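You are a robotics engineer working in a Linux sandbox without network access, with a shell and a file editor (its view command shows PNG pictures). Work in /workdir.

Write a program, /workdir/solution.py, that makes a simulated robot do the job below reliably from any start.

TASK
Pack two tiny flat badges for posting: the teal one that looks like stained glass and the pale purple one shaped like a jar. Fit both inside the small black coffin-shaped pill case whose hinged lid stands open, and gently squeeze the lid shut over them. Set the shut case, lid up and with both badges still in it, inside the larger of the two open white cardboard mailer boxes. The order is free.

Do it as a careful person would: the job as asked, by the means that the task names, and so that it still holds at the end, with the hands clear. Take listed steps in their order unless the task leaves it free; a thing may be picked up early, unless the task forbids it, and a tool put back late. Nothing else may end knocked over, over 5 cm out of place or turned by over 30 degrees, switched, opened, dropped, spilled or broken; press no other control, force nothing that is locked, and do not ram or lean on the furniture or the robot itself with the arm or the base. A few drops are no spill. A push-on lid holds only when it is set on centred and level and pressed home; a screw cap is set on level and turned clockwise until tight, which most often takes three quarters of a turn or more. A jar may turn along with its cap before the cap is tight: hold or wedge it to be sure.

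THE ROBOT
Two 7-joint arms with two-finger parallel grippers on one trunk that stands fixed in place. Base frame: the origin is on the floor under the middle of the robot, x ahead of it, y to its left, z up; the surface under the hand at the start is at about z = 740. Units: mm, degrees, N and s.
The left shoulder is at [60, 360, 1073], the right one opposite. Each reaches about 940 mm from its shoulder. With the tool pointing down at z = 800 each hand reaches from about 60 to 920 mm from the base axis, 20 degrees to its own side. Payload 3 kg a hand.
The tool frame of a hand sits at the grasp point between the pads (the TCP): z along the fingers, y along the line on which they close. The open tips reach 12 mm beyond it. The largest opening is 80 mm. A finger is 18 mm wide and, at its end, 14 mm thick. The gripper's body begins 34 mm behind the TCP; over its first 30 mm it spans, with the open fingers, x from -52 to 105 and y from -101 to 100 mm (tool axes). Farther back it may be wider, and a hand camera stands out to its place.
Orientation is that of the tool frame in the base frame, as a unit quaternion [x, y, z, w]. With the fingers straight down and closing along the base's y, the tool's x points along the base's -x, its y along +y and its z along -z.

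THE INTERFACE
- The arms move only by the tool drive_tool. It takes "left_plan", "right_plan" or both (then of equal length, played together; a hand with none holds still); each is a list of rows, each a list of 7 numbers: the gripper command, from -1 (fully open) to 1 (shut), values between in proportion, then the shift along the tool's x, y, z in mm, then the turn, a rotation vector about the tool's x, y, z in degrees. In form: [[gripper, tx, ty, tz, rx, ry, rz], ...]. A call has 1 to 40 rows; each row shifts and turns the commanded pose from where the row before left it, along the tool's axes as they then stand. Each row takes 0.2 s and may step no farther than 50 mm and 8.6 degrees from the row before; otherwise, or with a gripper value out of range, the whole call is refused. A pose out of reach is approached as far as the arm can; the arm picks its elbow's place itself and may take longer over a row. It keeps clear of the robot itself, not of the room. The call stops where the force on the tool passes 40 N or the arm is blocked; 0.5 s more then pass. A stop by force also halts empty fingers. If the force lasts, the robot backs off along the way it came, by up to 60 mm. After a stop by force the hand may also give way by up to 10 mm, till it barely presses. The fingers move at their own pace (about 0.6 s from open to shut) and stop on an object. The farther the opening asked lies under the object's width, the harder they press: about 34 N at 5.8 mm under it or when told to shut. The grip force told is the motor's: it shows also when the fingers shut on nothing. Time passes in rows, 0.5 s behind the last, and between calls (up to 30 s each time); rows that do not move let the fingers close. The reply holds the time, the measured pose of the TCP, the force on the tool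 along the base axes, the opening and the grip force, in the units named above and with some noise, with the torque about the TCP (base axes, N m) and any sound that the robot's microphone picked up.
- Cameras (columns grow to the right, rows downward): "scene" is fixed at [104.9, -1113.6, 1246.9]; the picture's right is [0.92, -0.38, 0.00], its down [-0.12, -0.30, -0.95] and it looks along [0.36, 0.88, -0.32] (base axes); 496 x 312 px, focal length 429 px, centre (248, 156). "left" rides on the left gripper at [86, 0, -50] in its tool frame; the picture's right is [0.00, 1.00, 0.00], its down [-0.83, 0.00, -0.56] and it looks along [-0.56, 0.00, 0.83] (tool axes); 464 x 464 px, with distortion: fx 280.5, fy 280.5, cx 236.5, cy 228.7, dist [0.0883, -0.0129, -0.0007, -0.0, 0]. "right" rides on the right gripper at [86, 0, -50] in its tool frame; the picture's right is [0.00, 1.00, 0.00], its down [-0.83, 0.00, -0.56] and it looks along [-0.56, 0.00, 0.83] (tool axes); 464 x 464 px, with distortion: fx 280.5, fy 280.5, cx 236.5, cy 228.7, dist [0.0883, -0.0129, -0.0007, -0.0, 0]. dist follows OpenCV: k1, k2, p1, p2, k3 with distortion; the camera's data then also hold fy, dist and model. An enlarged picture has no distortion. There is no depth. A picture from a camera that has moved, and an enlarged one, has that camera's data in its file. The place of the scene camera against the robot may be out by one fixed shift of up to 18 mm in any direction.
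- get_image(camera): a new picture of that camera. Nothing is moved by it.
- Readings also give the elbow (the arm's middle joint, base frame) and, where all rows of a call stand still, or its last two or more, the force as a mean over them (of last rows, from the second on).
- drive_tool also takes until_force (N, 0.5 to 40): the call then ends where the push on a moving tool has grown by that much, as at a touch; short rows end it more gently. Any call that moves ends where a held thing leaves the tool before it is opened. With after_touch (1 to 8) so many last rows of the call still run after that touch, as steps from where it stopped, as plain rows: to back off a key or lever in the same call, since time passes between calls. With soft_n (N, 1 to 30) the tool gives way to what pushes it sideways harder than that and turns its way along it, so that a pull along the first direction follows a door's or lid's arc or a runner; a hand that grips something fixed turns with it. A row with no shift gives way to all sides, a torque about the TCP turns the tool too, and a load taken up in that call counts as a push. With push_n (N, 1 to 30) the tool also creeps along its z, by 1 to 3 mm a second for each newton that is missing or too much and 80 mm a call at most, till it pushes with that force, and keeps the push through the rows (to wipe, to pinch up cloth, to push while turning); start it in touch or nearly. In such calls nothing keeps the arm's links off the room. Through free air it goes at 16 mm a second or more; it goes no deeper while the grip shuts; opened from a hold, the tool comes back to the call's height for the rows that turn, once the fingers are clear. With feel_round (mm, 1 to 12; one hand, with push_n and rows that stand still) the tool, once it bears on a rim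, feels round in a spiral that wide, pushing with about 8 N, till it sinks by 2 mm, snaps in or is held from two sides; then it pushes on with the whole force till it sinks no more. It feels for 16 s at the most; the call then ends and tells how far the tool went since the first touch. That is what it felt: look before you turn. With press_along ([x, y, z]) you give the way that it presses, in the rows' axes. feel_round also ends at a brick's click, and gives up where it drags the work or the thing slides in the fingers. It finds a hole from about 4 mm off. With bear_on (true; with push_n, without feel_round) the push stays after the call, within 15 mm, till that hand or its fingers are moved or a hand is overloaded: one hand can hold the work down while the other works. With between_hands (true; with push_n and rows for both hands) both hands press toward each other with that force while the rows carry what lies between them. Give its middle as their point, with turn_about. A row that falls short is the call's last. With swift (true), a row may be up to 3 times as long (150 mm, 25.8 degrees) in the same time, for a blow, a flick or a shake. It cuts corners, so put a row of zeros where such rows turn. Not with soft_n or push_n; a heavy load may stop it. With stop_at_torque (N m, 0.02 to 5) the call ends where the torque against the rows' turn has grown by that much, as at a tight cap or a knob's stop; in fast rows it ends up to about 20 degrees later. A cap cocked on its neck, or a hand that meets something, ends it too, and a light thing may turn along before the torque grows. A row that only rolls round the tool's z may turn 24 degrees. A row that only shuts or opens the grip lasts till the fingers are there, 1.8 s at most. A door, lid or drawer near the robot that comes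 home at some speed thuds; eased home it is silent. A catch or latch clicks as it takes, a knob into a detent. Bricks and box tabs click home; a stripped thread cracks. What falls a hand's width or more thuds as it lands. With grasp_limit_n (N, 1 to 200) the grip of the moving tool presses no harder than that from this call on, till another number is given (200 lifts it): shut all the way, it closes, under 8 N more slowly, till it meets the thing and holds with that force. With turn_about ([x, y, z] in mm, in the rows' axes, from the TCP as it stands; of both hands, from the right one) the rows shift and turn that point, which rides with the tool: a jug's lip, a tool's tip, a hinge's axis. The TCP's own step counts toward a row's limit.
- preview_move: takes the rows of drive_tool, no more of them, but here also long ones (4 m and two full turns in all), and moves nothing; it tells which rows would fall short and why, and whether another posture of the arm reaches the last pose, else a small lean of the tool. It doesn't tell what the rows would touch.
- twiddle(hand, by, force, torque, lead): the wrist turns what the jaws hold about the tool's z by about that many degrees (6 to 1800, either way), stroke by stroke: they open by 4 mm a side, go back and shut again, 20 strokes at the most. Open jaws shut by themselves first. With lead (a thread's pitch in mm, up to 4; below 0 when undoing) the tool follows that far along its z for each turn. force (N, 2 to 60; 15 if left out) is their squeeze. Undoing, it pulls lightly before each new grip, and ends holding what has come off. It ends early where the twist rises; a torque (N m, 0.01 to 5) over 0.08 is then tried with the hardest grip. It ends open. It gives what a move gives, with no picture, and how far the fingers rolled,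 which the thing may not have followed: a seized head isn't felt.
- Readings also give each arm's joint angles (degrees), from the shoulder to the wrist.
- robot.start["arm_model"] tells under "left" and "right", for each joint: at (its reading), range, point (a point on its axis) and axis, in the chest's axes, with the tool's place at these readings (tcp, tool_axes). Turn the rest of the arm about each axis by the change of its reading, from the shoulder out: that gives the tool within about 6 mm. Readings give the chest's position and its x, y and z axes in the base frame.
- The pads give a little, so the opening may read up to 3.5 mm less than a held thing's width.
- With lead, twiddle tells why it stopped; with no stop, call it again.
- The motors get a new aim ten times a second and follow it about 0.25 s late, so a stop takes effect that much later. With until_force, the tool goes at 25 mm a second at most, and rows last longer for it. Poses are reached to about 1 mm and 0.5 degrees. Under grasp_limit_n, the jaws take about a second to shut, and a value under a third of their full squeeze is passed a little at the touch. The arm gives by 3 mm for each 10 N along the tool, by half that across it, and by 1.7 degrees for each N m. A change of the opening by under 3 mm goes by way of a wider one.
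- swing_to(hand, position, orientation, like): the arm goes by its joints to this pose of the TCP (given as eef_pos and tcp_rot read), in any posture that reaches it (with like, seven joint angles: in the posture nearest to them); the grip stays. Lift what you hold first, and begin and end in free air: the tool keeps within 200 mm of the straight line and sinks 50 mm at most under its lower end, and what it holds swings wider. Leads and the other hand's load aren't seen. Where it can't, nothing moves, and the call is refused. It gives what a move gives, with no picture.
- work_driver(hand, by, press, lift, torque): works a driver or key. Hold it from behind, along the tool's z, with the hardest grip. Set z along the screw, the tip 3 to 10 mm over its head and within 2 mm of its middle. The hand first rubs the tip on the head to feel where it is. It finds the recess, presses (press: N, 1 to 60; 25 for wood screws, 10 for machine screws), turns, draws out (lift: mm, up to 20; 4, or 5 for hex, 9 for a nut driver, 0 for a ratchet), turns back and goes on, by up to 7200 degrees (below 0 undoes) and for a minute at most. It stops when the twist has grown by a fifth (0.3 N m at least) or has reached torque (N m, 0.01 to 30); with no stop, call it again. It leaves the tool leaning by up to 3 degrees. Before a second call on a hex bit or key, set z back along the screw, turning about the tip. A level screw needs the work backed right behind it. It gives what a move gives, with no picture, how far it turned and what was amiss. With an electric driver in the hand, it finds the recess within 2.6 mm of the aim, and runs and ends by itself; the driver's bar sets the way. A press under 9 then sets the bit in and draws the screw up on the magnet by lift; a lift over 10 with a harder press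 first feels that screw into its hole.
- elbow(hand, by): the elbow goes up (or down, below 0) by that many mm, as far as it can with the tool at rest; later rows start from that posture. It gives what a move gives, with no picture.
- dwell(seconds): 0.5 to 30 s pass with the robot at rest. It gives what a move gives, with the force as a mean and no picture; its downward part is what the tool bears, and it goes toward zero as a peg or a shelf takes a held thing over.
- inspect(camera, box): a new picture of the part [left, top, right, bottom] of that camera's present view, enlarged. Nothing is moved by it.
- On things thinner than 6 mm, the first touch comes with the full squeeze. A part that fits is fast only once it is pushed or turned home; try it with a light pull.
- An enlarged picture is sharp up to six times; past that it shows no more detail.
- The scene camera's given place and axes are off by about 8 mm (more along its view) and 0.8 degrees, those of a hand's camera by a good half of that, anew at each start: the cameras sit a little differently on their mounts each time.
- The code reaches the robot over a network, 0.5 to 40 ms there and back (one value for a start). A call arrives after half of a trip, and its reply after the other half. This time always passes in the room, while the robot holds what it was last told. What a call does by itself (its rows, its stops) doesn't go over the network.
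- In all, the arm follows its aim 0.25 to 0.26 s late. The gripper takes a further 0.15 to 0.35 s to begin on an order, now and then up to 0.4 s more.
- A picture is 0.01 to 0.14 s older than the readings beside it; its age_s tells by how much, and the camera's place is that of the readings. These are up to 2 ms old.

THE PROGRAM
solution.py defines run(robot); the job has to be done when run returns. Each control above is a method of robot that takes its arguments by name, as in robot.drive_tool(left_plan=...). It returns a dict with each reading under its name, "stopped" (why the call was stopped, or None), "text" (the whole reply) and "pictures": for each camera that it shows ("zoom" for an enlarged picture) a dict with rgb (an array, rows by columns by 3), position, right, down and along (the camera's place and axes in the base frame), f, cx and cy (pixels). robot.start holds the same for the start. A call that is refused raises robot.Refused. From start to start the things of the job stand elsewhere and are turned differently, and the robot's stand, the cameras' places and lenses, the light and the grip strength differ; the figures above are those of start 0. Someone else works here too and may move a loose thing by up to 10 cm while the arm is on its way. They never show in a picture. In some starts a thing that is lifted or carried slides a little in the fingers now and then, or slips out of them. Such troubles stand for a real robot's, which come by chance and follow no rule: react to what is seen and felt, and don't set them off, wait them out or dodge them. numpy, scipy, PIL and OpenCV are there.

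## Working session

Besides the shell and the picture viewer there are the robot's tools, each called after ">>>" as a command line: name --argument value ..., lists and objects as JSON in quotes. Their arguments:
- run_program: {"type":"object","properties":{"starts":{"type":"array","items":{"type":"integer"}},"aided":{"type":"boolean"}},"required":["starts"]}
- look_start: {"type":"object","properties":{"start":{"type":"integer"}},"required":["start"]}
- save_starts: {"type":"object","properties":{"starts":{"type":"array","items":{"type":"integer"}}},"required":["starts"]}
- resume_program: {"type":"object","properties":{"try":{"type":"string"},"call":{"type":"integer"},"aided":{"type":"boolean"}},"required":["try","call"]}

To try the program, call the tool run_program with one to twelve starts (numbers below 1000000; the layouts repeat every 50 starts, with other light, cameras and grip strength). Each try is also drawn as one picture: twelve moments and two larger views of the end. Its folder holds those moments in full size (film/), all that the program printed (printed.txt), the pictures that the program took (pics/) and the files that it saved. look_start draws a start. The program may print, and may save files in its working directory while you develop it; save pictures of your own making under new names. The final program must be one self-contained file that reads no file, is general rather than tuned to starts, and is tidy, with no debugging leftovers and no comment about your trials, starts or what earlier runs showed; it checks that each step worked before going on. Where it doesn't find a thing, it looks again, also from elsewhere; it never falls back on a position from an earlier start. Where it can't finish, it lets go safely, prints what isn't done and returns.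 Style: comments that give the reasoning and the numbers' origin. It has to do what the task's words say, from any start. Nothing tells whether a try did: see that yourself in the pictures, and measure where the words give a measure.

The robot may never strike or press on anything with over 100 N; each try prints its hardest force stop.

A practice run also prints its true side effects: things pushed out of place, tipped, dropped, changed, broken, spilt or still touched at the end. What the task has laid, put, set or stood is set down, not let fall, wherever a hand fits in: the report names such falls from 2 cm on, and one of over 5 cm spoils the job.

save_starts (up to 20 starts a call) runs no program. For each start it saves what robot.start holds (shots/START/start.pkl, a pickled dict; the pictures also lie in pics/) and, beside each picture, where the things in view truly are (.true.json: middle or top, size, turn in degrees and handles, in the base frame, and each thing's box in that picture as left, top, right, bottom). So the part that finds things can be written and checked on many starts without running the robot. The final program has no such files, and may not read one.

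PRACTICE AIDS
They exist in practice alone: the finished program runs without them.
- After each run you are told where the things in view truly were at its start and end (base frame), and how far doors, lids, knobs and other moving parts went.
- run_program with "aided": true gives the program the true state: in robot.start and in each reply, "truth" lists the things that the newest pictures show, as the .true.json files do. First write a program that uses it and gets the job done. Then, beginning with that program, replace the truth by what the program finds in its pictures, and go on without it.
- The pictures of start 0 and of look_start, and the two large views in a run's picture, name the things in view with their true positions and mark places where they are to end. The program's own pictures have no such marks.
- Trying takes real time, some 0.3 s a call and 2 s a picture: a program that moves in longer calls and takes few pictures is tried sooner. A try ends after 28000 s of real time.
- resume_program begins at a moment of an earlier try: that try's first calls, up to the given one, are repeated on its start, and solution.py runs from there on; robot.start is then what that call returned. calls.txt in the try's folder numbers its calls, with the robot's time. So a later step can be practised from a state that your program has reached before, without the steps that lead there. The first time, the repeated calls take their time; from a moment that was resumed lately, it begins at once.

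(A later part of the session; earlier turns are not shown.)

View /workdir/tmp/m.png

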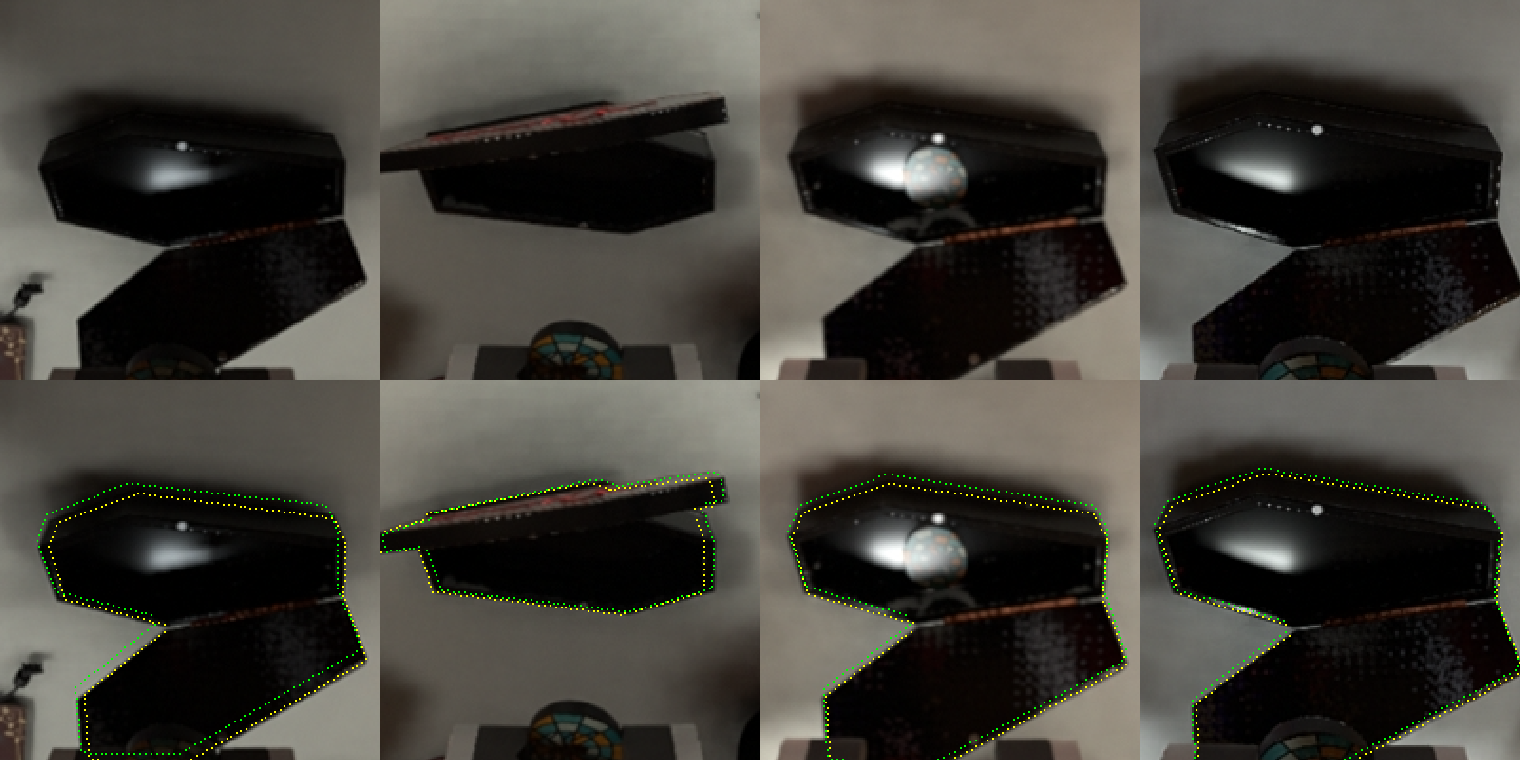

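```bash
cd /workdir; ls; ls src dev; wc -l src/*; ls runs | tail -25
```

```text
dev
mk.sh
mks.sh
pics
runs
shots
solution.py
src
start0
tab.py
tmp
dev:
a1.py
a2.py
a3.py
a4.py
a5.py
b1.py
b2.py
b3.py
bd.py
calall.py
dry.sh
e1.py
e2.py
e3.py
ed.py
geo.py
hm.py
hm2.py
lg.sh
lib0.py
mont.py
off.py
old_survey.py
plan0.py
sab.py
sm.py
survey_job.py
t1.py
t10.py
t2.py
t3.py
t4.py
t5.py
t6.py
t7.py
t8.py
t9.py
trace.py
u1.py
u2.py
u3.py
u4.py
u5.py
u6.py
u7.py
v1.py
v10.py
v11.py
v2.py
v3.py
v4.py
v5.py
v6.py
v7.py
v8.py
v9.py
w1.py
w2.py
x1.py
x2.py
y1.py
y2.py
y3.py
y4.py
y5.py
y6.py
y7.py
y8.py
y9.py
z1.py
z2.py
z3.py

src:
a_view.py
b_map.py
c_find.py
d_plan.py
e_hand.py
f_job.py
  341 src/a_view.py
  103 src/b_map.py
  336 src/c_find.py
  302 src/d_plan.py
  187 src/e_hand.py
  468 src/f_job.py
 1737 total
023_start122
023_start135
024_start118
024_start125
025_start150
025_start151
025_start152
025_start154
025_start156
025_start157
025_start158
025_start159
025_start160
025_start161
026_start161
027_start162
027_start163
027_start164
027_start165
027_start166
027_start167
027_start168
027_start169
027_start170
027_start211
```

```bash
cd /workdir; cat src/a_view.py src/b_map.py
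```

```text
"""Pack two badges into the coffin pill case, shut it and set it into the large white mailer.

Both hand cameras first look the table over. Those pictures calibrate the cameras and give a
height map, against which every pose of a hand is checked. Each thing is measured again from
close by just before it is touched, and each step is checked before the next one begins.
Lengths are in mm, angles in degrees, forces in N.
"""
import copy
import itertools
from dataclasses import dataclass, replace
from functools import cached_property, lru_cache

import cv2
import numpy as np
from scipy import ndimage
from scipy.optimize import least_squares
from scipy.spatial import ConvexHull
from scipy.spatial.transform import Rotation

TABLE = 740.0  # given; a touch with the fingertips has the last word
UP = np.array([0.0, 0.0, 1.0])


class Stuck(Exception):
    """A step cannot be done as things stand; the text says why."""


# ---------------------------------------------------------------- geometry


def turn(axis, degrees):
    return cv2.Rodrigues(np.radians(degrees) * np.eye(3)["xyz".index(axis)])[0]


def heading(yaw):
    return np.array([np.cos(np.radians(yaw)), np.sin(np.radians(yaw)), 0.0])


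def bearing(vector):
    return float(np.degrees(np.arctan2(vector[1], vector[0])))


def wrapped(degrees, period=360.0):
    return (degrees + period / 2) % period - period / 2


def pointing_down(yaw, pitch=0.0, roll=0.0):
    """Tool axes with the fingers down. At yaw 0 they close along the base's y and the camera
    is on the robot's side; a pitch of 34 makes the camera look straight down."""
    return turn("z", yaw) @ np.diag([-1.0, 1.0, -1.0]) @ turn("y", pitch) @ turn("x", roll)


def placed(points, spot):
    """Points of a thing's own frame in the base frame. A spot begins (x, y, z of its foot, yaw)."""
    return np.asarray(points, float) @ turn("z", spot[3]).T + spot[:3]


def prism(outline, low, high):
    return np.array([(x, y, z) for z in (low, high) for x, y in outline], float)


def block(xs, ys, zs):
    return np.array(list(itertools.product(xs, ys, zs)), float)


# The hand in its tool frame, from the given sizes and from pictures of it.
TIP = 12.3  # the fingertips lie this far beyond the TCP
PAD = 14.6  # thickness of a finger's end
CAMERA_AT = np.array([86.0, 0.0, -50.0])


def finger_blocks(gap):
    """Each finger as three blocks (x, y and z ranges), for it widens from its end upward."""
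    return [
        ((-wide, wide), (side * gap / 2, side * (gap / 2 + thick)), zs)
        for side in (-1, 1)
        for wide, thick, zs in ((8.8, PAD, (-5, TIP)), (11, 20, (-13, -5)), (11, 26, (-34, -13)))
    ]


def hand_blocks(gap):
    body = ((-21, 21), (-101, 101), (-103, -34))
    motor = ((-52, -21), (-16, 16), (-80, -44))
    stalk = ((21, 73), (-13, 13), (-100, -65))
    camera = [((73, 100), (-13, 13), (-82, -47)), ((100, 110), (-13, 13), (-82, -60))]
    return finger_blocks(gap) + [body, motor, stalk] + camera


# ---------------------------------------------------------------- pictures


class Grid:
    """Square cells on a level plane: rows run along x, columns along y."""

    def __init__(self, low, high, cell):
        self.cell = cell
        self.first = np.array(low[:2], float) + cell / 2
        self.shape = tuple(int(round((b - a) / cell)) for a, b in zip(low[:2], high[:2]))

    @classmethod
    def around(cls, middle, reach, cell):
        return cls(np.array(middle[:2]) - reach, np.array(middle[:2]) + reach, cell)

    def index(self, points):
        return (np.asarray(points)[..., :2] - self.first) / self.cell

    def point(self, index):
        return self.first + np.asarray(index, float) * self.cell

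    def read(self, layer, points):
        index = np.clip(np.rint(self.index(points)).astype(int), 0, np.array(self.shape) - 1)
        return layer[index[..., 0], index[..., 1]]

    def covered(self, parts):
        """The cells under convex parts."""
        mask = np.zeros(self.shape, np.uint8)
        for part in parts:
            corners = np.rint(self.index(part)[:, ::-1] * 16).astype(np.int32)
            cv2.fillConvexPoly(mask, cv2.convexHull(corners), 1, shift=4)
        return mask > 0


class View:
    """A picture of a hand camera, undistorted, with the place that it was taken from."""

    def __init__(self, picture, mount, tcp, axes, gap):
        self.tcp, self.axes, self.gap = tcp, axes, gap
        self.told_place = np.array(picture["position"], float)
        told_axes = np.column_stack([picture[key] for key in ("right", "down", "along")])
        self.told_axes = Rotation.from_matrix(told_axes).as_matrix()
        # The given centre counts from the picture's edge, OpenCV's from the first pixel's middle.
        self.lens = np.array([[picture["f"], 0, picture["cx"] - 0.5],
                              [0, picture.get("fy", picture["f"]), picture["cy"] - 0.5],
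                              [0, 0, 1]])
        self.size = picture["rgb"].shape[1::-1]
        maps = cv2.initUndistortRectifyMap(self.lens, np.array(picture.get("dist", [0.0] * 5)),
                                           None, self.lens, self.size, cv2.CV_32FC1)
        self.rgb = cv2.remap(picture["rgb"], *maps, cv2.INTER_CUBIC, borderMode=cv2.BORDER_REPLICATE)
        self.grey = self.rgb.mean(axis=2, dtype=np.float32)
        self.framed = cv2.remap(np.ones(self.grey.shape, np.uint8), *maps, cv2.INTER_NEAREST) > 0
        self.remount(mount)
        self.mask_fingers()

    def remount(self, mount):
        """mount: how the camera truly sits, as a shift and a turn in its own axes."""
        self.place = self.told_place + self.told_axes @ mount[:3]
        self.look = self.told_axes @ Rotation.from_rotvec(mount[3:], degrees=True).as_matrix()

    def mask_fingers(self):
        self.clear = self.framed.copy()
        for ranges in finger_blocks(self.gap):
            self.hide(block(*ranges))

    def hide(self, tool_points):
        """Leave out the pixels behind a convex thing that rides with the tool."""
        self.clear &= ~self.silhouette([tool_points @ self.axes.T + self.tcp])

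    def silhouette(self, parts):
        """The pixels that show convex parts, and 2 mm round them."""
        mask = np.zeros(self.clear.shape, np.uint8)
        for part in parts:
            corners = self.project((part[:, None] + block(*[(-2, 2)] * 3)).reshape(-1, 3))
            cv2.fillConvexPoly(mask, cv2.convexHull(np.rint(corners).astype(np.int32)), 1)
        return mask > 0

    def project(self, points):
        seen = (np.asarray(points, float) - self.place) @ self.look @ self.lens.T
        return seen[..., :2] / np.maximum(seen[..., 2:], 1.0)

    def rays(self, pixels):
        rays = np.column_stack([pixels, np.ones(len(pixels))]) @ np.linalg.inv(self.lens).T @ self.look.T
        return rays / np.linalg.norm(rays, axis=1, keepdims=True)

    def shadow(self, points, z):
        """Where points seem to lie on the level z, seen from here."""
        rays = np.asarray(points, float) - self.place
        return self.place + rays * (z - self.place[2]) / rays[:, 2:]

    def shows(self, points):
        columns, rows = np.rint(self.project(np.atleast_2d(points))).astype(int).T
        inside = (columns >= 0) & (rows >= 0) & (columns < self.size[0]) & (rows < self.size[1])
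        return inside & self.clear[rows * inside, columns * inside]

    def mm_per_pixel(self, point):
        return float((np.asarray(point) - self.place) @ self.look[:, 2]) / self.lens[0, 0]

    def plane(self, grid, z, axes=np.eye(3), origin=np.zeros(3)):
        """The homography from the cells of grid, on the level z of some frame, to pixels."""
        cells = np.array([[0, grid.cell, grid.first[0]], [grid.cell, 0, grid.first[1]], [0, 0, z]])
        cells = axes @ cells
        cells[:, 2] += origin - self.place
        return self.lens @ self.look.T @ cells

    def flatten(self, layer, grid, z, outside=0, how=cv2.INTER_LINEAR, **frame):
        """A layer of this picture as it would look from straight above if all lay on level z."""
        return cv2.warpPerspective(layer, self.plane(grid, z, **frame), grid.shape[::-1],
                                   flags=how | cv2.WARP_INVERSE_MAP, borderValue=(outside,) * 4)

    def flat_clear(self, grid, z):
        return self.flatten(self.clear.astype(np.uint8), grid, z, how=cv2.INTER_NEAREST) > 0


def blurred(layer, sigma):
    return cv2.GaussianBlur(np.asarray(layer, np.float32), (0, 0), sigma)


def disc(radius):
    return cv2.getStructuringElement(cv2.MORPH_ELLIPSE, (2 * int(round(radius)) + 1,) * 2)


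def grown(mask, radius):
    return cv2.dilate(mask.astype(np.uint8), disc(radius)) > 0


def calibrate(views):
    """The true mount of a hand camera, which is off by up to 11 mm: the one with which the
    rays through matching spots of its pictures meet. None if the pictures share too little."""
    sift = cv2.SIFT_create(nfeatures=900, contrastThreshold=0.02, enable_precise_upscale=True)
    found = [sift.detectAndCompute(view.grey.astype(np.uint8), view.clear.astype(np.uint8))
             for view in views]
    pairs = []
    for i, j in itertools.combinations(range(len(views)), 2):
        if min(len(found[i][0]), len(found[j][0])) > 5:
            matches = [best for best, second in cv2.BFMatcher().knnMatch(found[i][1], found[j][1], k=2)
                       if best.distance < 0.75 * second.distance]
            if len(matches) > 5:
                pairs.append((views[i], np.array([found[i][0][m.queryIdx].pt for m in matches]),
                              views[j], np.array([found[j][0][m.trainIdx].pt for m in matches])))

    def misses(mount):
        """By how many pixels each two rays miss each other, and at what height."""
        for view in views:
            view.remount(mount)
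        miss, height = [np.zeros(0)], [np.zeros(0)]
        for a, pixels_a, b, pixels_b in pairs:
            ray_a, ray_b, base = a.rays(pixels_a), b.rays(pixels_b), b.place - a.place
            across = np.cross(ray_a, ray_b)
            square = np.maximum((across ** 2).sum(axis=1), 1e-12)
            far_a = (np.cross(base, ray_b) * across).sum(axis=1) / square
            far_b = (np.cross(base, ray_a) * across).sum(axis=1) / square
            miss.append(across @ base / np.sqrt(square) / np.hypot(far_a, far_b) * a.lens[0, 0])
            height.append(a.place[2] + ray_a[:, 2] * far_a)
        return np.concatenate(miss), np.concatenate(height)

    mount = np.zeros(6)
    pull = np.array([0.05] * 3 + [0.4] * 3)  # weakly toward the told mount
    for gate, noise in ((20.0, 3.0), (3.0, 0.5), (1.2, 0.3)):
        miss, height = misses(mount)
        good = (np.abs(miss) < gate) & (height > TABLE - 20) & (height < TABLE + 160)
        if good.sum() < 80:
            return None
        mount = least_squares(lambda m: np.r_[misses(m)[0][good], m * pull], mount,
                              loss="cauchy", f_scale=noise).x
    for view in views:
        view.remount(mount)
        view.mask_fingers()
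    return mount


def outline_of(view, parts, common):
    """Points all along the outline of convex parts in a picture: of what they cover together,
    or of what they have in common. Gives the mix of the parts' corners that makes each point,
    and the outward direction there."""
    corners = view.project(np.vstack(parts))
    starts = np.cumsum([0] + [len(part) for part in parts])
    hulls = [start + cv2.convexHull(corners[start:end].astype(np.float32), returnPoints=False).ravel()
             for start, end in zip(starts, starts[1:])]
    sides = []
    for hull in hulls:
        step = corners[np.roll(hull, -1)] - corners[hull]
        length = np.maximum(np.linalg.norm(step, axis=1), 1e-9)
        sides.append((length, step[:, ::-1] * [1, -1] / length[:, None]))
    spacing = max(1.5, sum(length.sum() for length, _ in sides) / 260)
    slit = 3 / view.mm_per_pixel(parts[0].mean(axis=0))  # narrower gaps between parts don't show
    mixes, normals = [], []
    for own, (hull, (length, outward)) in enumerate(zip(hulls, sides)):
        along = np.arange(spacing / 2, length.sum(), spacing)
        side = np.searchsorted(np.cumsum(length), along)
        share = 1 - (np.cumsum(length)[side] - along) / length[side]
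        mix = np.zeros((len(side), len(corners)))
        mix[np.arange(len(side)), hull[side]] = 1 - share
        mix[np.arange(len(side)), np.roll(hull, -1)[side]] += share
        keep = np.ones(len(side), bool)
        for other, out in itertools.product(set(range(len(parts))) - {own}, (0, 0 if common else slit)):
            probes = mix @ corners + out * outward[side]
            beyond = ((probes[:, None] - corners[hulls[other]]) * sides[other][1]).sum(axis=2)
            keep &= (beyond.max(axis=1) < 0) == common
        mixes.append(mix[keep])
        normals.append(outward[side][keep])
    return np.vstack(mixes), np.vstack(normals)


def fit_outline(parts_at, start, trust, views, shade, step, reaches, common=False):
    """Move a model until its outline lies on the pictures' edges.

    parts_at(values) gives the model's convex parts; trust tells how far each value may be off
    at the start. shade(view) is a layer that falls by at least step from inside the outline to
    outside it. reaches (mm) are how far to look for that edge, round by round. Gives the values
    and the share of the outline that has such an edge within 0.8 mm (or 1.2 pixels) of it.
    """
    start, trust = np.array(start, float), np.array(trust, float)
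    change, values, support = np.zeros(len(start)), start, 0.0
    layers = [blurred(shade(view), max(0.6, view.lens[0, 0] / 900)) for view in views]
    for reach in reaches:
        parts = parts_at(values)
        corners = np.vstack(parts)
        edges, count = [], 0
        for view, layer in zip(views, layers):
            mix, normal = outline_of(view, parts, common)
            shown = view.shows(mix @ corners)
            if shown.sum() < 10:
                continue
            mix, normal = mix[shown], normal[shown]
            scale = view.mm_per_pixel(corners.mean(axis=0))
            pace = max(0.5, 0.2 / scale)  # pixels between samples; a fall is taken over 6 of them
            half = int(np.ceil(max(reach / scale, 2.0) / pace))
            offsets = pace * np.arange(-half - 3, half + 4)
            pixels = view.project(mix @ corners)
            lines = (pixels[:, None] + offsets[:, None] * normal[:, None]).astype(np.float32)
            profile = cv2.remap(layer, lines, None, cv2.INTER_LINEAR, borderMode=cv2.BORDER_REPLICATE)
            fall = profile[:, :-6] - profile[:, 6:]
            peak = np.clip(fall.argmax(axis=1), 1, 2 * half - 1)
            before, at, after = (fall[np.arange(len(peak)), peak + k] for k in (-1, 0, 1))
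            fine = np.clip((after - before) / np.maximum(4 * at - 2 * (before + after), 1e-6), -1, 1)
            target = pixels + (pace * (peak - half + fine))[:, None] * normal
            good = at > step
            edges.append((view, mix[good], normal[good], target[good], scale / max(0.8, 1.2 * scale)))
            count += len(good)
        if not count:
            return values, 0.0

        def misses(trial):
            points = np.vstack(parts_at(trial))
            return np.concatenate([((view.project(mix @ points) - target) * normal).sum(axis=1) * unit
                                   for view, mix, normal, target, unit in edges])

        change = least_squares(lambda c: np.r_[misses(start + c * trust), 0.3 * c], change,
                               loss="cauchy", f_scale=max(0.4, reach / 4), max_nfev=12).x
        values = start + change * trust
        support = (np.abs(misses(values)) < 1).sum() / count
    return values, support


# ---------------------------------------------------------------- the height map


def table_coloured(view):
    """Pixels that may show the bare table: its grey, in light or shade, under any colour cast."""
    rgb = blurred(view.rgb, 1.0) + 4
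    grey = rgb.mean(axis=2)
    bright = np.percentile(grey[view.clear], 90)
    tint = np.log(rgb / grey[..., None])
    pale = view.clear & (grey > 0.5 * bright) & (grey < 250) & (np.abs(tint).max(axis=2) < 0.2)
    cast = np.median(tint[pale], axis=0) if pale.sum() > 500 else np.zeros(3)
    neutral = (np.abs(tint - cast).max(axis=2) < 0.11) | (rgb.min(axis=2) > 235)
    return neutral & (grey > 0.25 * bright)


class HeightMap:
    """How high things stand on the table, and where it is bare.

    Where the pictures, laid on a level, agree in their fine detail, a surface lies on that level.
    Space in front of such a surface, or in front of table-coloured pixels, is free. All else is
    taken as solid, so plain dark things come out too large rather than too small.
    The parts named as loose are looked through: they are going to be moved.
    """

    grid = Grid((240, -600), (960, 420), 2.0)  # all of the table that the arms reach
    levels = np.arange(TABLE - 2, TABLE + 160, 3.0)

    def __init__(self, views, loose):
        grid, levels = self.grid, self.levels
        agreement = self.agreement(views, loose)
        depths, votes, seen = [], 0, 0
        for view in views:
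            through = view.silhouette(loose)
            coloured = table_coloured(view) | through
            best = np.where(through, 1, 0.15).astype(np.float32)
            depth = np.where(coloured, TABLE, 2000).astype(np.float32)
            for z, layer in zip(levels, agreement):
                score = cv2.warpPerspective(layer, view.plane(grid, z), view.size)
                depth[score > best] = z
                best = np.maximum(best, score)
            depths.append(np.where(view.clear, depth, np.float32(3000)))
            clear = view.flat_clear(grid, TABLE)
            votes = votes + clear * view.flatten(coloured.astype(np.float32), grid, TABLE + 1)
            seen = seen + clear
        bare = cv2.medianBlur((votes > np.maximum(0.4 * seen, 1.5)).astype(np.uint8), 5) > 0
        # Nothing stands between the robot and the table's front edge, where the bare table sets in.
        share = bare.sum(axis=1) / np.maximum((seen > 1).sum(axis=1), 100)
        front = np.argmax(np.convolve(np.r_[np.zeros(10), share], [1] * 10 + [-1] * 10, "valid")) + 3

        self.top = np.full(grid.shape, TABLE, np.float32)
        self.edges = np.zeros_like(agreement)
        below = np.ones(grid.shape, bool)
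        for k, z in enumerate(levels[1:], 1):
            free, watched = np.zeros((2, *grid.shape), np.uint8)
            for view, depth in zip(views, depths):
                behind = view.flatten(depth, grid, z, 3000, cv2.INTER_NEAREST)
                free += behind < z - 3.1
                watched += behind < 3000
            solid = free < np.maximum(1, 0.3 * watched)
            solid[:front] = False
            self.edges[k] = np.maximum(agreement[k], 0) * solid
            # What neither shows detail nor rests on something is a blind spot in mid-air.
            below = solid & (grown(below, 1) | (agreement[k] > 0.15))
            self.top[below] = z
        self.top = cv2.medianBlur(self.top, 5)  # specks under 6 mm across are grain
        # So are thin low streaks within 36 mm of the parts looked through: the rims of their shadows.
        thick = ndimage.binary_opening(~bare | (self.top > TABLE + 5), disc(3))
        streaks = grown(grid.covered(loose), 18) & ~thick & (self.top < TABLE + 15)
        self.top[streaks], bare[streaks] = TABLE, True
        # Plain white card looks like the table, but is ringed by its own high edge.
        ring = grown(self.top > TABLE + 30, 5)
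        ringed = grown(ndimage.binary_fill_holes(ring) & ~ring, 6)
        self.top[ringed] = np.maximum(self.top, cv2.dilate(self.top, disc(30)).clip(0, TABLE + 75))[ringed]
        self.bare = bare & (self.top < TABLE + 5)
        self.bare[:front] = False

    def agreement(self, views, loose):
        """For each level and cell, the mean correlation of all pairs of pictures, less what
        so few pictures would reach by chance."""
        details = []
        for view in views:
            log = np.log(blurred(view.rgb, 0.7) + 25)
            grey = log.mean(axis=2)
            detail = np.dstack([grey, (log[..., 0] - log[..., 2]) / 2, log[..., 1] - grey])
            usable = ~grown(~view.clear | view.silhouette(loose), 6)
            details.append(np.dstack([detail - blurred(detail, 3.0), usable]).astype(np.float32))
        layers = []
        for z in self.levels:
            total = np.zeros((*self.grid.shape, 3), np.float32)
            own, count = np.zeros((2, *self.grid.shape), np.float32)
            for view, detail in zip(views, details):
                flat = view.flatten(detail, self.grid, z)
                usable, flat = flat[..., 3] > 0.99, flat[..., :3]
                power = np.einsum("ijk,ijk->ij", flat, flat)
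                gain = usable / np.sqrt(blurred(power, 1.8) + 0.03 ** 2)  # 0.03 is above the grain
                total += flat * gain[..., None]
                own += power * gain ** 2
                count += usable
            mean = (np.einsum("ijk,ijk->ij", total, total) - own) / np.maximum(count * (count - 1), 1)
            layers.append(blurred(mean, 1.8) * (count >= 3) - 0.7 / np.maximum(count, 1))
        return np.array(layers, np.float32)
```

```bash
cd /workdir; cat src/c_find.py
```

```text
# ---------------------------------------------------------------- the pill case

# Measured by triangulation from close pictures. In the case's frame +y points to the coffin's
# head and +x to its front, the side with the catch; the hinge runs along the back of the leg.
CASE_OUTLINE = np.array([(-10.2, -45.9), (10.7, -43.4), (20.6, 19.3),
                         (10.6, 46.4), (-9.3, 44.1), (-22.2, 8.3)])
CASE_CAVITY = np.array([(-7.8, -43.1), (8.5, -41.2), (18.0, 19.1),
                        (8.9, 43.7), (-7.5, 41.8), (-19.6, 8.1)])
CASE_FLOOR, CASE_RIM, CASE_TOP = 3.0, 15.3, 20.4
HINGE_AT, HINGE_AXIS = np.array([-11.5, -38.1, 15.1]), heading(101.6)
LID_OPEN = 115.0  # the hinge's stop


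def case_parts(case):
    """The corners of the tray and of the lid; case is (x, y, z, yaw, angle of the lid)."""
    swing = Rotation.from_rotvec(-case[4] * HINGE_AXIS, degrees=True).as_matrix()
    lid = (prism(CASE_OUTLINE, CASE_RIM + 0.2, CASE_TOP) - HINGE_AT) @ swing.T + HINGE_AT
    return [placed(prism(CASE_OUTLINE, 0, CASE_RIM), case), placed(lid, case)]


def darkness(view, point):
    """0 for the ground's grey round point, 1 for black. The case's glossy walls mirror the table
    at a third of its brightness; on this scale they count as mostly dark."""
    grid = Grid.around(point, 75, 3.0)
    near = view.flatten(view.grey, grid, point[2])[view.flat_clear(grid, point[2])]
    ground = max(np.percentile(near if len(near) > 100 else view.grey, 75), 20)
    return (np.log(2 / (np.maximum(view.grey / ground, 0.15) + 1)) / np.log(2 / 1.15)).astype(np.float32)


def case_shows(views, case):
    """The share of the case's outline at this spot that is darker 2 mm inside than 2 mm outside.
    It is over a half where the case is, even in the hand's shadow, and by chance a third at most."""
    parts, darker, count = case_parts(case), 0, 0
    for view in views:
        mix, normal = outline_of(view, parts, False)
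        points = mix @ np.vstack(parts)
        pixels, out = view.project(points), normal * 2 / view.mm_per_pixel(case[:3])
        inner, outer = cv2.remap(blurred(darkness(view, case), 0.7), np.float32([pixels - out, pixels + out]),
                                 None, cv2.INTER_LINEAR)
        shown = view.shows(points)
        darker += np.sum((inner > 0.3) & (inner > outer + 0.1) & shown)
        count += max(shown.sum(), len(points) / 3)
    return darker / count


def fit_case(views, guess, reaches=(4, 2.5, 1.5)):
    """The case's place from its black outline, and how well the pictures bear it out: over 0.55
    in poor light and over 0.8 in good, but under 0.5 for an outline that is 5 mm off or more."""
    case, support = fit_outline(case_parts, guess, (8, 8, 0, 8, 0), views,
                                lambda view: darkness(view, guess), 0.1, reaches)
    return case, (support + case_shows(views, case)) / 2


def nearest_views(views, point, count):
    showing = [view for view in views if view.shows(point + block((-40, 40), (-40, 40), [0])).all()]
    return sorted(showing, key=lambda view: np.linalg.norm(view.place - point))[:count]


def match_case(views, middle, reach, lid):
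    """The place within reach of middle where the case's silhouette stands out best."""
    cell, half, rim = 2.0, 90, middle[2] + CASE_RIM
    grid, stamp = Grid.around(middle, reach + half, cell), Grid.around(middle, half, cell)
    layers = [view.flatten(darkness(view, middle) * view.clear, grid, rim) for view in views]
    best = (-np.inf, None)
    for yaw in range(0, 360, 10):
        parts, total = case_parts(np.r_[middle, yaw, lid]), 0
        for view, layer in zip(views, layers):
            inside = stamp.covered([view.shadow(part, rim) for part in parts])
            ring = grown(inside, 4) & ~inside
            pattern = (inside / inside.sum() - ring / ring.sum()).astype(np.float32)
            total = total + cv2.matchTemplate(layer, pattern, cv2.TM_CCORR)
        if total.max() > best[0]:
            shift = np.array(np.unravel_index(total.argmax(), total.shape)) * cell - reach
            best = (total.max(), np.r_[middle[:2] + shift, middle[2], yaw, lid])
    return best[1]


def find_case(views, lids, near=None, floor=TABLE):
    """The likeliest place of the case, anywhere or within 120 mm of near, and its fit_case score."""
    grid = HeightMap.grid if near is None else Grid.around(near, 120, 2.0)
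    total, count = 0, 0
    for view in views:
        clear = view.flat_clear(grid, floor + CASE_RIM)
        layer = -np.log(view.grey + 20)
        total = total + clear * view.flatten(layer - np.median(layer[view.clear]), grid, floor + CASE_RIM)
        count = count + clear
    dark = total / np.maximum(count, 1)
    # A dark patch some 50 mm across, with lighter surroundings.
    patch = (blurred(dark, 6) - blurred(dark, 20)) * (count >= min(3, len(views)))
    peaks = np.argwhere((patch == ndimage.maximum_filter(patch, 25)) & (patch > 0.1))
    fits = [(None, 0.0)]
    for peak in sorted(peaks, key=lambda p: -patch[tuple(p)])[:8]:
        middle = np.r_[grid.point(peak), floor]
        if close := nearest_views(views, middle, 4):
            fits += [fit_case(close, match_case(close, middle, 44, lid), (9, 5, 3, 1.5)) for lid in lids]
    return max(fits, key=lambda fit: fit[1])


# ---------------------------------------------------------------- the mailer

# The larger mailer's inside, from close pictures. The smaller one is only 62 wide and 30 deep.
BOX_LENGTH, BOX_WIDTH, BOX_DEPTH = 155.5, 103.7, 66.0
BOX_FLAP = 46.0  # length of the dust flaps on its short walls
FLAP_LEANS = {-1: 35.0, 1: 6.0}  # how far they lean outward, at the -x and the +x end


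def rectangle(length, width, z):
    return np.array([(-1, -1, 0), (1, -1, 0), (1, 1, 0), (-1, 1, 0)]) * [length / 2, width / 2, 0] + z * UP


def box_parts(box):
    """The floor and the inner edge of the rim; box is (x, y, z of its floor, yaw of its length)."""
    return [placed(rectangle(BOX_LENGTH, BOX_WIDTH, up), box) for up in (0, BOX_DEPTH)]


def brownness(view):
    rgb = view.rgb.astype(np.float32) + 12
    return np.log(rgb[..., 0] / rgb[..., 2])


def fit_box(views, guess, reaches=(8, 4, 2, 1.5)):
    """The box's place from what shows of its brown floor between its white walls."""
    return fit_outline(box_parts, guess, (8, 8, 2, 5), views, brownness, 0.15, reaches, common=True)


def find_box(views, heights):
    """The large mailer: a rim of its size in the height map, white, round a brown floor."""
    grid = heights.grid
    levels = (heights.levels > TABLE + BOX_DEPTH - 6) & (heights.levels < TABLE + BOX_DEPTH + 45)
    edges, zs = heights.edges[levels], heights.levels[levels]
    stamp, guesses = Grid.around((0, 0), 101, grid.cell), []
    for yaw in range(0, 180, 3):
        outer, inner = (stamp.covered([placed(rectangle(BOX_LENGTH + more, BOX_WIDTH + more, 0), (0, 0, 0, yaw))])
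                        for more in (6, -4))
        rim = (outer & ~inner).astype(np.float32)
        score = cv2.filter2D(edges.max(axis=0), -1, rim / rim.sum(), borderType=cv2.BORDER_CONSTANT)
        for peak in np.argwhere((score == ndimage.maximum_filter(score, 21)) & (score > 0.1)):
            guesses.append((score[tuple(peak)], *grid.point(peak), yaw, np.argwhere(rim) + peak - 50))
    tried, best = [], (0.5, None)
    for _, x, y, yaw, cells in sorted(guesses, key=lambda guess: -guess[0]):
        if len(tried) == 8 or any(np.hypot(x - a, y - b) < 15 and abs(wrapped(yaw - c, 180)) < 15
                                  for a, b, c in tried):
            continue
        tried.append((x, y, yaw))
        rows, columns = np.clip(cells, 0, np.array(grid.shape) - 1).T
        rim = zs[edges[:, rows, columns].sum(axis=1).argmax()]
        close = nearest_views(views, np.array([x, y, rim]), 4)
        if close:
            box, support = fit_box(close, (x, y, rim - BOX_DEPTH, yaw))
            if support > best[0]:
                best = (support, box)
    if best[1] is None:
        return None
    return max(best[1], best[1] + [0, 0, 0, 180], key=lambda box: flap_contrast(views, box))


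def holds_case(box, view):
    """Whether the red cross on top of the case's lid shows over the mailer's brown floor.
    It has some 350 square mm, and red outdoes green in it twice as much as in the floor."""
    grid, z = Grid.around(box, 100, 1.0), box[2] + CASE_TOP
    red, green, blue = cv2.split(log_colours(view, grid, z))
    cross = (red > green + 0.7) & (blue > green - 0.2) & view.flat_clear(grid, z)
    return np.sum(cross & grid.covered(box_parts(box))) > 90


def flap_tip(end):
    """The free edge of the dust flap on one end, in the box's frame."""
    out, up = BOX_FLAP * heading(90 - FLAP_LEANS[end])[:2]
    return block([end * (BOX_LENGTH / 2 + out)], (-BOX_WIDTH / 2, BOX_WIDTH / 2), [BOX_DEPTH + up])


def flap_contrast(views, box):
    """How clearly the pictures show the free edge of the far-leaning flap where box has it."""
    total = 0.0
    for view in nearest_views(views, box[:3] + BOX_DEPTH * UP, 8):
        pixels = view.project(placed(np.linspace(*flap_tip(-1), 30)[3:-3], box))
        normal = (pixels[-1] - pixels[0])[::-1] * [1, -1] / np.linalg.norm(pixels[-1] - pixels[0])
        strips = np.float32([pixels + out * normal for out in np.arange(-3.5, 4)])
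        colours = cv2.remap(np.log(blurred(view.rgb, 0.6) + 20), strips, None, cv2.INTER_LINEAR)
        steps = np.linalg.norm(colours[3:] - colours[:-3], axis=2)
        total += min(np.percentile(steps, 25, axis=1).max(), 0.25)  # a weak edge in all beats a strong one
    return total


def box_ends():
    """The short walls and their flaps with the 80 mm behind them, in the box's frame."""
    plates = []
    for end in FLAP_LEANS:
        rim = block([end * BOX_LENGTH / 2], (-BOX_WIDTH / 2, BOX_WIDTH / 2), [BOX_DEPTH])
        plates += [np.vstack([rim, rim - BOX_DEPTH * UP]), np.vstack([rim, flap_tip(end)])]
    return [np.vstack([plate, plate + [80 * np.sign(plate[0, 0]), 0, 0]]) for plate in plates]


# ---------------------------------------------------------------- the badges

TEAL, JAR, BACK = "teal badge", "jar badge", "plain dark back of either"
# Their colours against the table's, as logarithms, and by how much light and camera change them:
# brightness, green over red, blue over green, and the scatter of red over blue. The last is large
# for the teal badge's teal and orange panes, the third for the jar's lavender.
BADGE_COLOUR = {TEAL: ((-0.52, 0.04, -0.095, 0.17), (0.28, 0.06, 0.07, 0.11)),
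                JAR: ((-0.09, -0.01, 0.14, 0.035), (0.25, 0.04, 0.06, 0.04)),
                BACK: ((-1.1, 0.0, 0.0, 0.03), (0.45, 0.1, 0.1, 0.08))}


def badge_parts(badge):
    """Both are 24 long and 19 wide: one an oval 3 thick, the other an octagon 2 thick."""
    return [placed(block((-12, 12), (-9.5, 9.5), (0, 3)), badge)]


def log_colours(view, grid, z):
    """The picture laid on the level z, smoothed so that near and far pictures come out alike."""
    scale = (view.place[2] - z) / view.lens[0, 0]
    return np.log(view.flatten(blurred(view.rgb, 0.5 * grid.cell / scale), grid, z) + 15)


def unlikeness(kind, colours, cell):
    """How far the 16 mm disc round each cell is from a badge's colours; under 1 it may be one."""
    weights = disc(8 / cell) / disc(8 / cell).sum()
    red, green, blue = cv2.split(cv2.filter2D(colours, -1, weights))
    square = cv2.filter2D((colours[..., 0] - colours[..., 2]) ** 2, -1, weights)
    scatter = np.sqrt(np.maximum(square - (red - blue) ** 2, 0))
    usual, leeway = BADGE_COLOUR[kind]
    seen = np.dstack([(red + green + blue) / 3, green - red, blue - green, scatter])
    return np.sqrt((((seen - usual) / leeway) ** 4).sum(axis=2))


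def measure_badge(view, near, floor):
    """The place of the badge within 8 mm of near, and how cleanly it stands out (1 at best).
    Its print and its edge are fine detail; the table and the shadows on it have none."""
    cell = 0.5
    grid = Grid.around(near, 28, cell)
    points = grid.point(np.indices(grid.shape).transpose(1, 2, 0))
    radius = np.linalg.norm(points - near[:2], axis=2)
    colours = log_colours(view, grid, floor + 1.2)
    fine = max(1.2, 1.5 * view.mm_per_pixel(np.r_[near[:2], floor]))
    detail = blurred(np.linalg.norm(colours - blurred(colours, fine / cell), axis=2), 0.6 / cell)
    busy = detail > max(0.45 * np.percentile(detail[radius < 12], 70), 0.03)  # 0.03 is above the grain
    busy = ndimage.binary_fill_holes(cv2.morphologyEx(np.uint8(busy), cv2.MORPH_CLOSE, disc(2.5 / cell)))
    inside, ring = radius < 10.5, (radius > 14.5) & (radius < 18)
    score = cv2.filter2D(busy.astype(np.float32), -1, inside / inside.sum() - ring / ring.sum())
    score = blurred(score, 1 / cell) * (radius < 8)
    middle = points[np.unravel_index(score.argmax(), score.shape)]
    patch = busy & (np.linalg.norm(points - middle, axis=2) < 15.5)
    patch = points[ndimage.binary_opening(patch, disc(3 / cell))]
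    if len(patch) < 10:
        return np.r_[middle, floor, 0], 0.0
    # Seen at a slant, the badge's 2.5 mm side adds to its length toward the camera.
    slant = (middle - view.place[:2]) / (view.place[2] - floor) * 2.5
    spread = np.cov(patch.T) - 2.6 * np.outer(slant, slant) / max(np.linalg.norm(slant), 1e-6)
    return np.r_[patch.mean(axis=0), floor, bearing(np.linalg.eigh(spread)[1][:, 1])], score.max()


def find_badge(views, kind, near=None, possible=lambda spot: True):
    """Where the pictures best show this badge on the table, anywhere or within 180 mm of near;
    else None."""
    cell, floor = 2.0, TABLE
    grid = HeightMap.grid if near is None else Grid.around(near, 180, cell)
    sightings = []
    for view in views:
        ground = cv2.medianBlur(view.flatten(view.rgb, grid, floor + 1), 31).astype(np.float32)
        unlike = unlikeness(kind, log_colours(view, grid, floor + 1) - np.log(ground + 15), cell)
        unlike[grown(~view.flat_clear(grid, floor), 12 / cell)] = np.inf
        labels, count = ndimage.label(unlike < 1.3)
        patches = sorted(range(1, count + 1), key=lambda label: -np.sum(labels == label))
        centres = map(grid.point, ndimage.center_of_mass(unlike < 1.3, labels, patches))
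        for centre in itertools.islice(filter(possible, centres), 4):
            badge, score = measure_badge(view, centre, floor)
            # A badge mostly gets over 0.65 here, and the corners of other things 0.3.
            if (merit := score - 0.4 * grid.read(unlike, badge)) > 0.42:
                sightings.append(np.r_[badge, merit])
    if not sightings:
        return None
    sightings = np.array(sightings)
    together = np.linalg.norm(sightings[:, None, :2] - sightings[:, :2], axis=2) < 4
    group = sightings[together[np.argmax(together @ sightings[:, 4])]]
    if group[:, 4].sum() < 0.84:  # two sightings, or a very clear one
        return None
    yaw = np.angle(np.exp(2j * np.radians(group[:, 3])).sum(), deg=True) / 2
    return np.r_[np.median(group[:, :3], axis=0), yaw]


def change(before, after, gone):
    """How much each pixel differs from an earlier picture from the same spot, from 0 to 1.
    Parts that are known to be gone are painted out of the earlier one."""
    emptied = cv2.inpaint(before.rgb, before.silhouette(gone).astype(np.uint8), 3, cv2.INPAINT_TELEA)
    onto = after.plane(HeightMap.grid, TABLE) @ np.linalg.inv(before.plane(HeightMap.grid, TABLE))
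    emptied = cv2.warpPerspective(emptied, onto, after.size, borderMode=cv2.BORDER_REPLICATE)
    old, new = (np.log(blurred(rgb, 1) + 15) for rgb in (emptied, after.rgb))
    old += blurred(np.clip(new - old, -0.3, 0.3), 25)  # the exposure differs
    # Shadows come and go: they take up to half the light, of all colours alike.
    old += np.clip((new - old).mean(axis=2, keepdims=True), -0.7, 0.7)
    beyond = np.maximum(new - cv2.dilate(old, disc(1)), cv2.erode(old, disc(1)) - new)
    return np.minimum(np.linalg.norm(np.maximum(beyond, 0), axis=2) / 0.3, 1)


def find_fallen(earlier, gone, views, known, heights):
    """A badge that lies on some low thing: a spot of its size that is new since the earlier
    pictures and is none of the known parts. None if there is no such spot."""
    grid, total, count = heights.grid, 0, 0
    points = np.dstack([grid.point(np.indices(grid.shape).transpose(1, 2, 0)), heights.top])
    for before, after in zip(earlier, views):
        pixels = after.project(points).astype(np.float32)
        usable = cv2.remap(np.float32(after.clear & ~grown(after.silhouette(known), 4)), pixels, None,
                           cv2.INTER_NEAREST)
        total += usable * cv2.remap(change(before, after, gone), pixels, None, cv2.INTER_LINEAR)
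        count += usable
    changed = total / np.maximum(count, 2)
    radius = np.linalg.norm(np.indices((27, 27)) - 13, axis=0) * grid.cell
    inside, ring = radius < 9, (radius > 17) & (radius < 25)
    score = cv2.filter2D(changed, -1, inside / inside.sum() - ring / ring.sum())
    score *= ~heights.bare & (heights.top < TABLE + 60)
    if score.max() < 0.4:
        return None
    peak = points[np.unravel_index(score.argmax(), score.shape)]
    patch = points[(changed > 0.5) & (np.linalg.norm(points[..., :2] - peak[:2], axis=2) < 16)]
    floor = np.median(patch[:, 2]) - 2  # the map shows the badge's top
    return np.r_[patch[:, :2].mean(axis=0), floor if floor > TABLE + 5 else TABLE,
                 bearing(np.linalg.eigh(np.cov(patch[:, :2].T))[1][:, 1])]


def lies_in(case, kind, view):
    """Whether the case's black tray shows this badge's own colour. Some 110 square mm of the one
    are teal and 230 of the other lavender; glare on the empty tray is neither."""
    grid, z = Grid.around(case, 70, 0.5), case[2] + CASE_FLOOR + 3
    colours, clear = log_colours(view, grid, z), view.flat_clear(grid, z)
    tray = grid.covered([placed(prism(CASE_CAVITY, 0, 0), case)]) & clear
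    if not tray.any():
        return False
    light = colours.mean(axis=2)
    colours -= np.median(colours[clear & (light >= np.median(light[clear]))], axis=0)
    (red, green, blue), light = cv2.split(colours), colours.mean(axis=2)
    if kind == TEAL:
        return np.sum(tray & (green > red + 0.2) & (light > -1.3)) * grid.cell ** 2 > 30
    return np.sum(tray & (blue > green + 0.08) & (red > green - 0.04) & (light > -0.9)) * grid.cell ** 2 > 60
```

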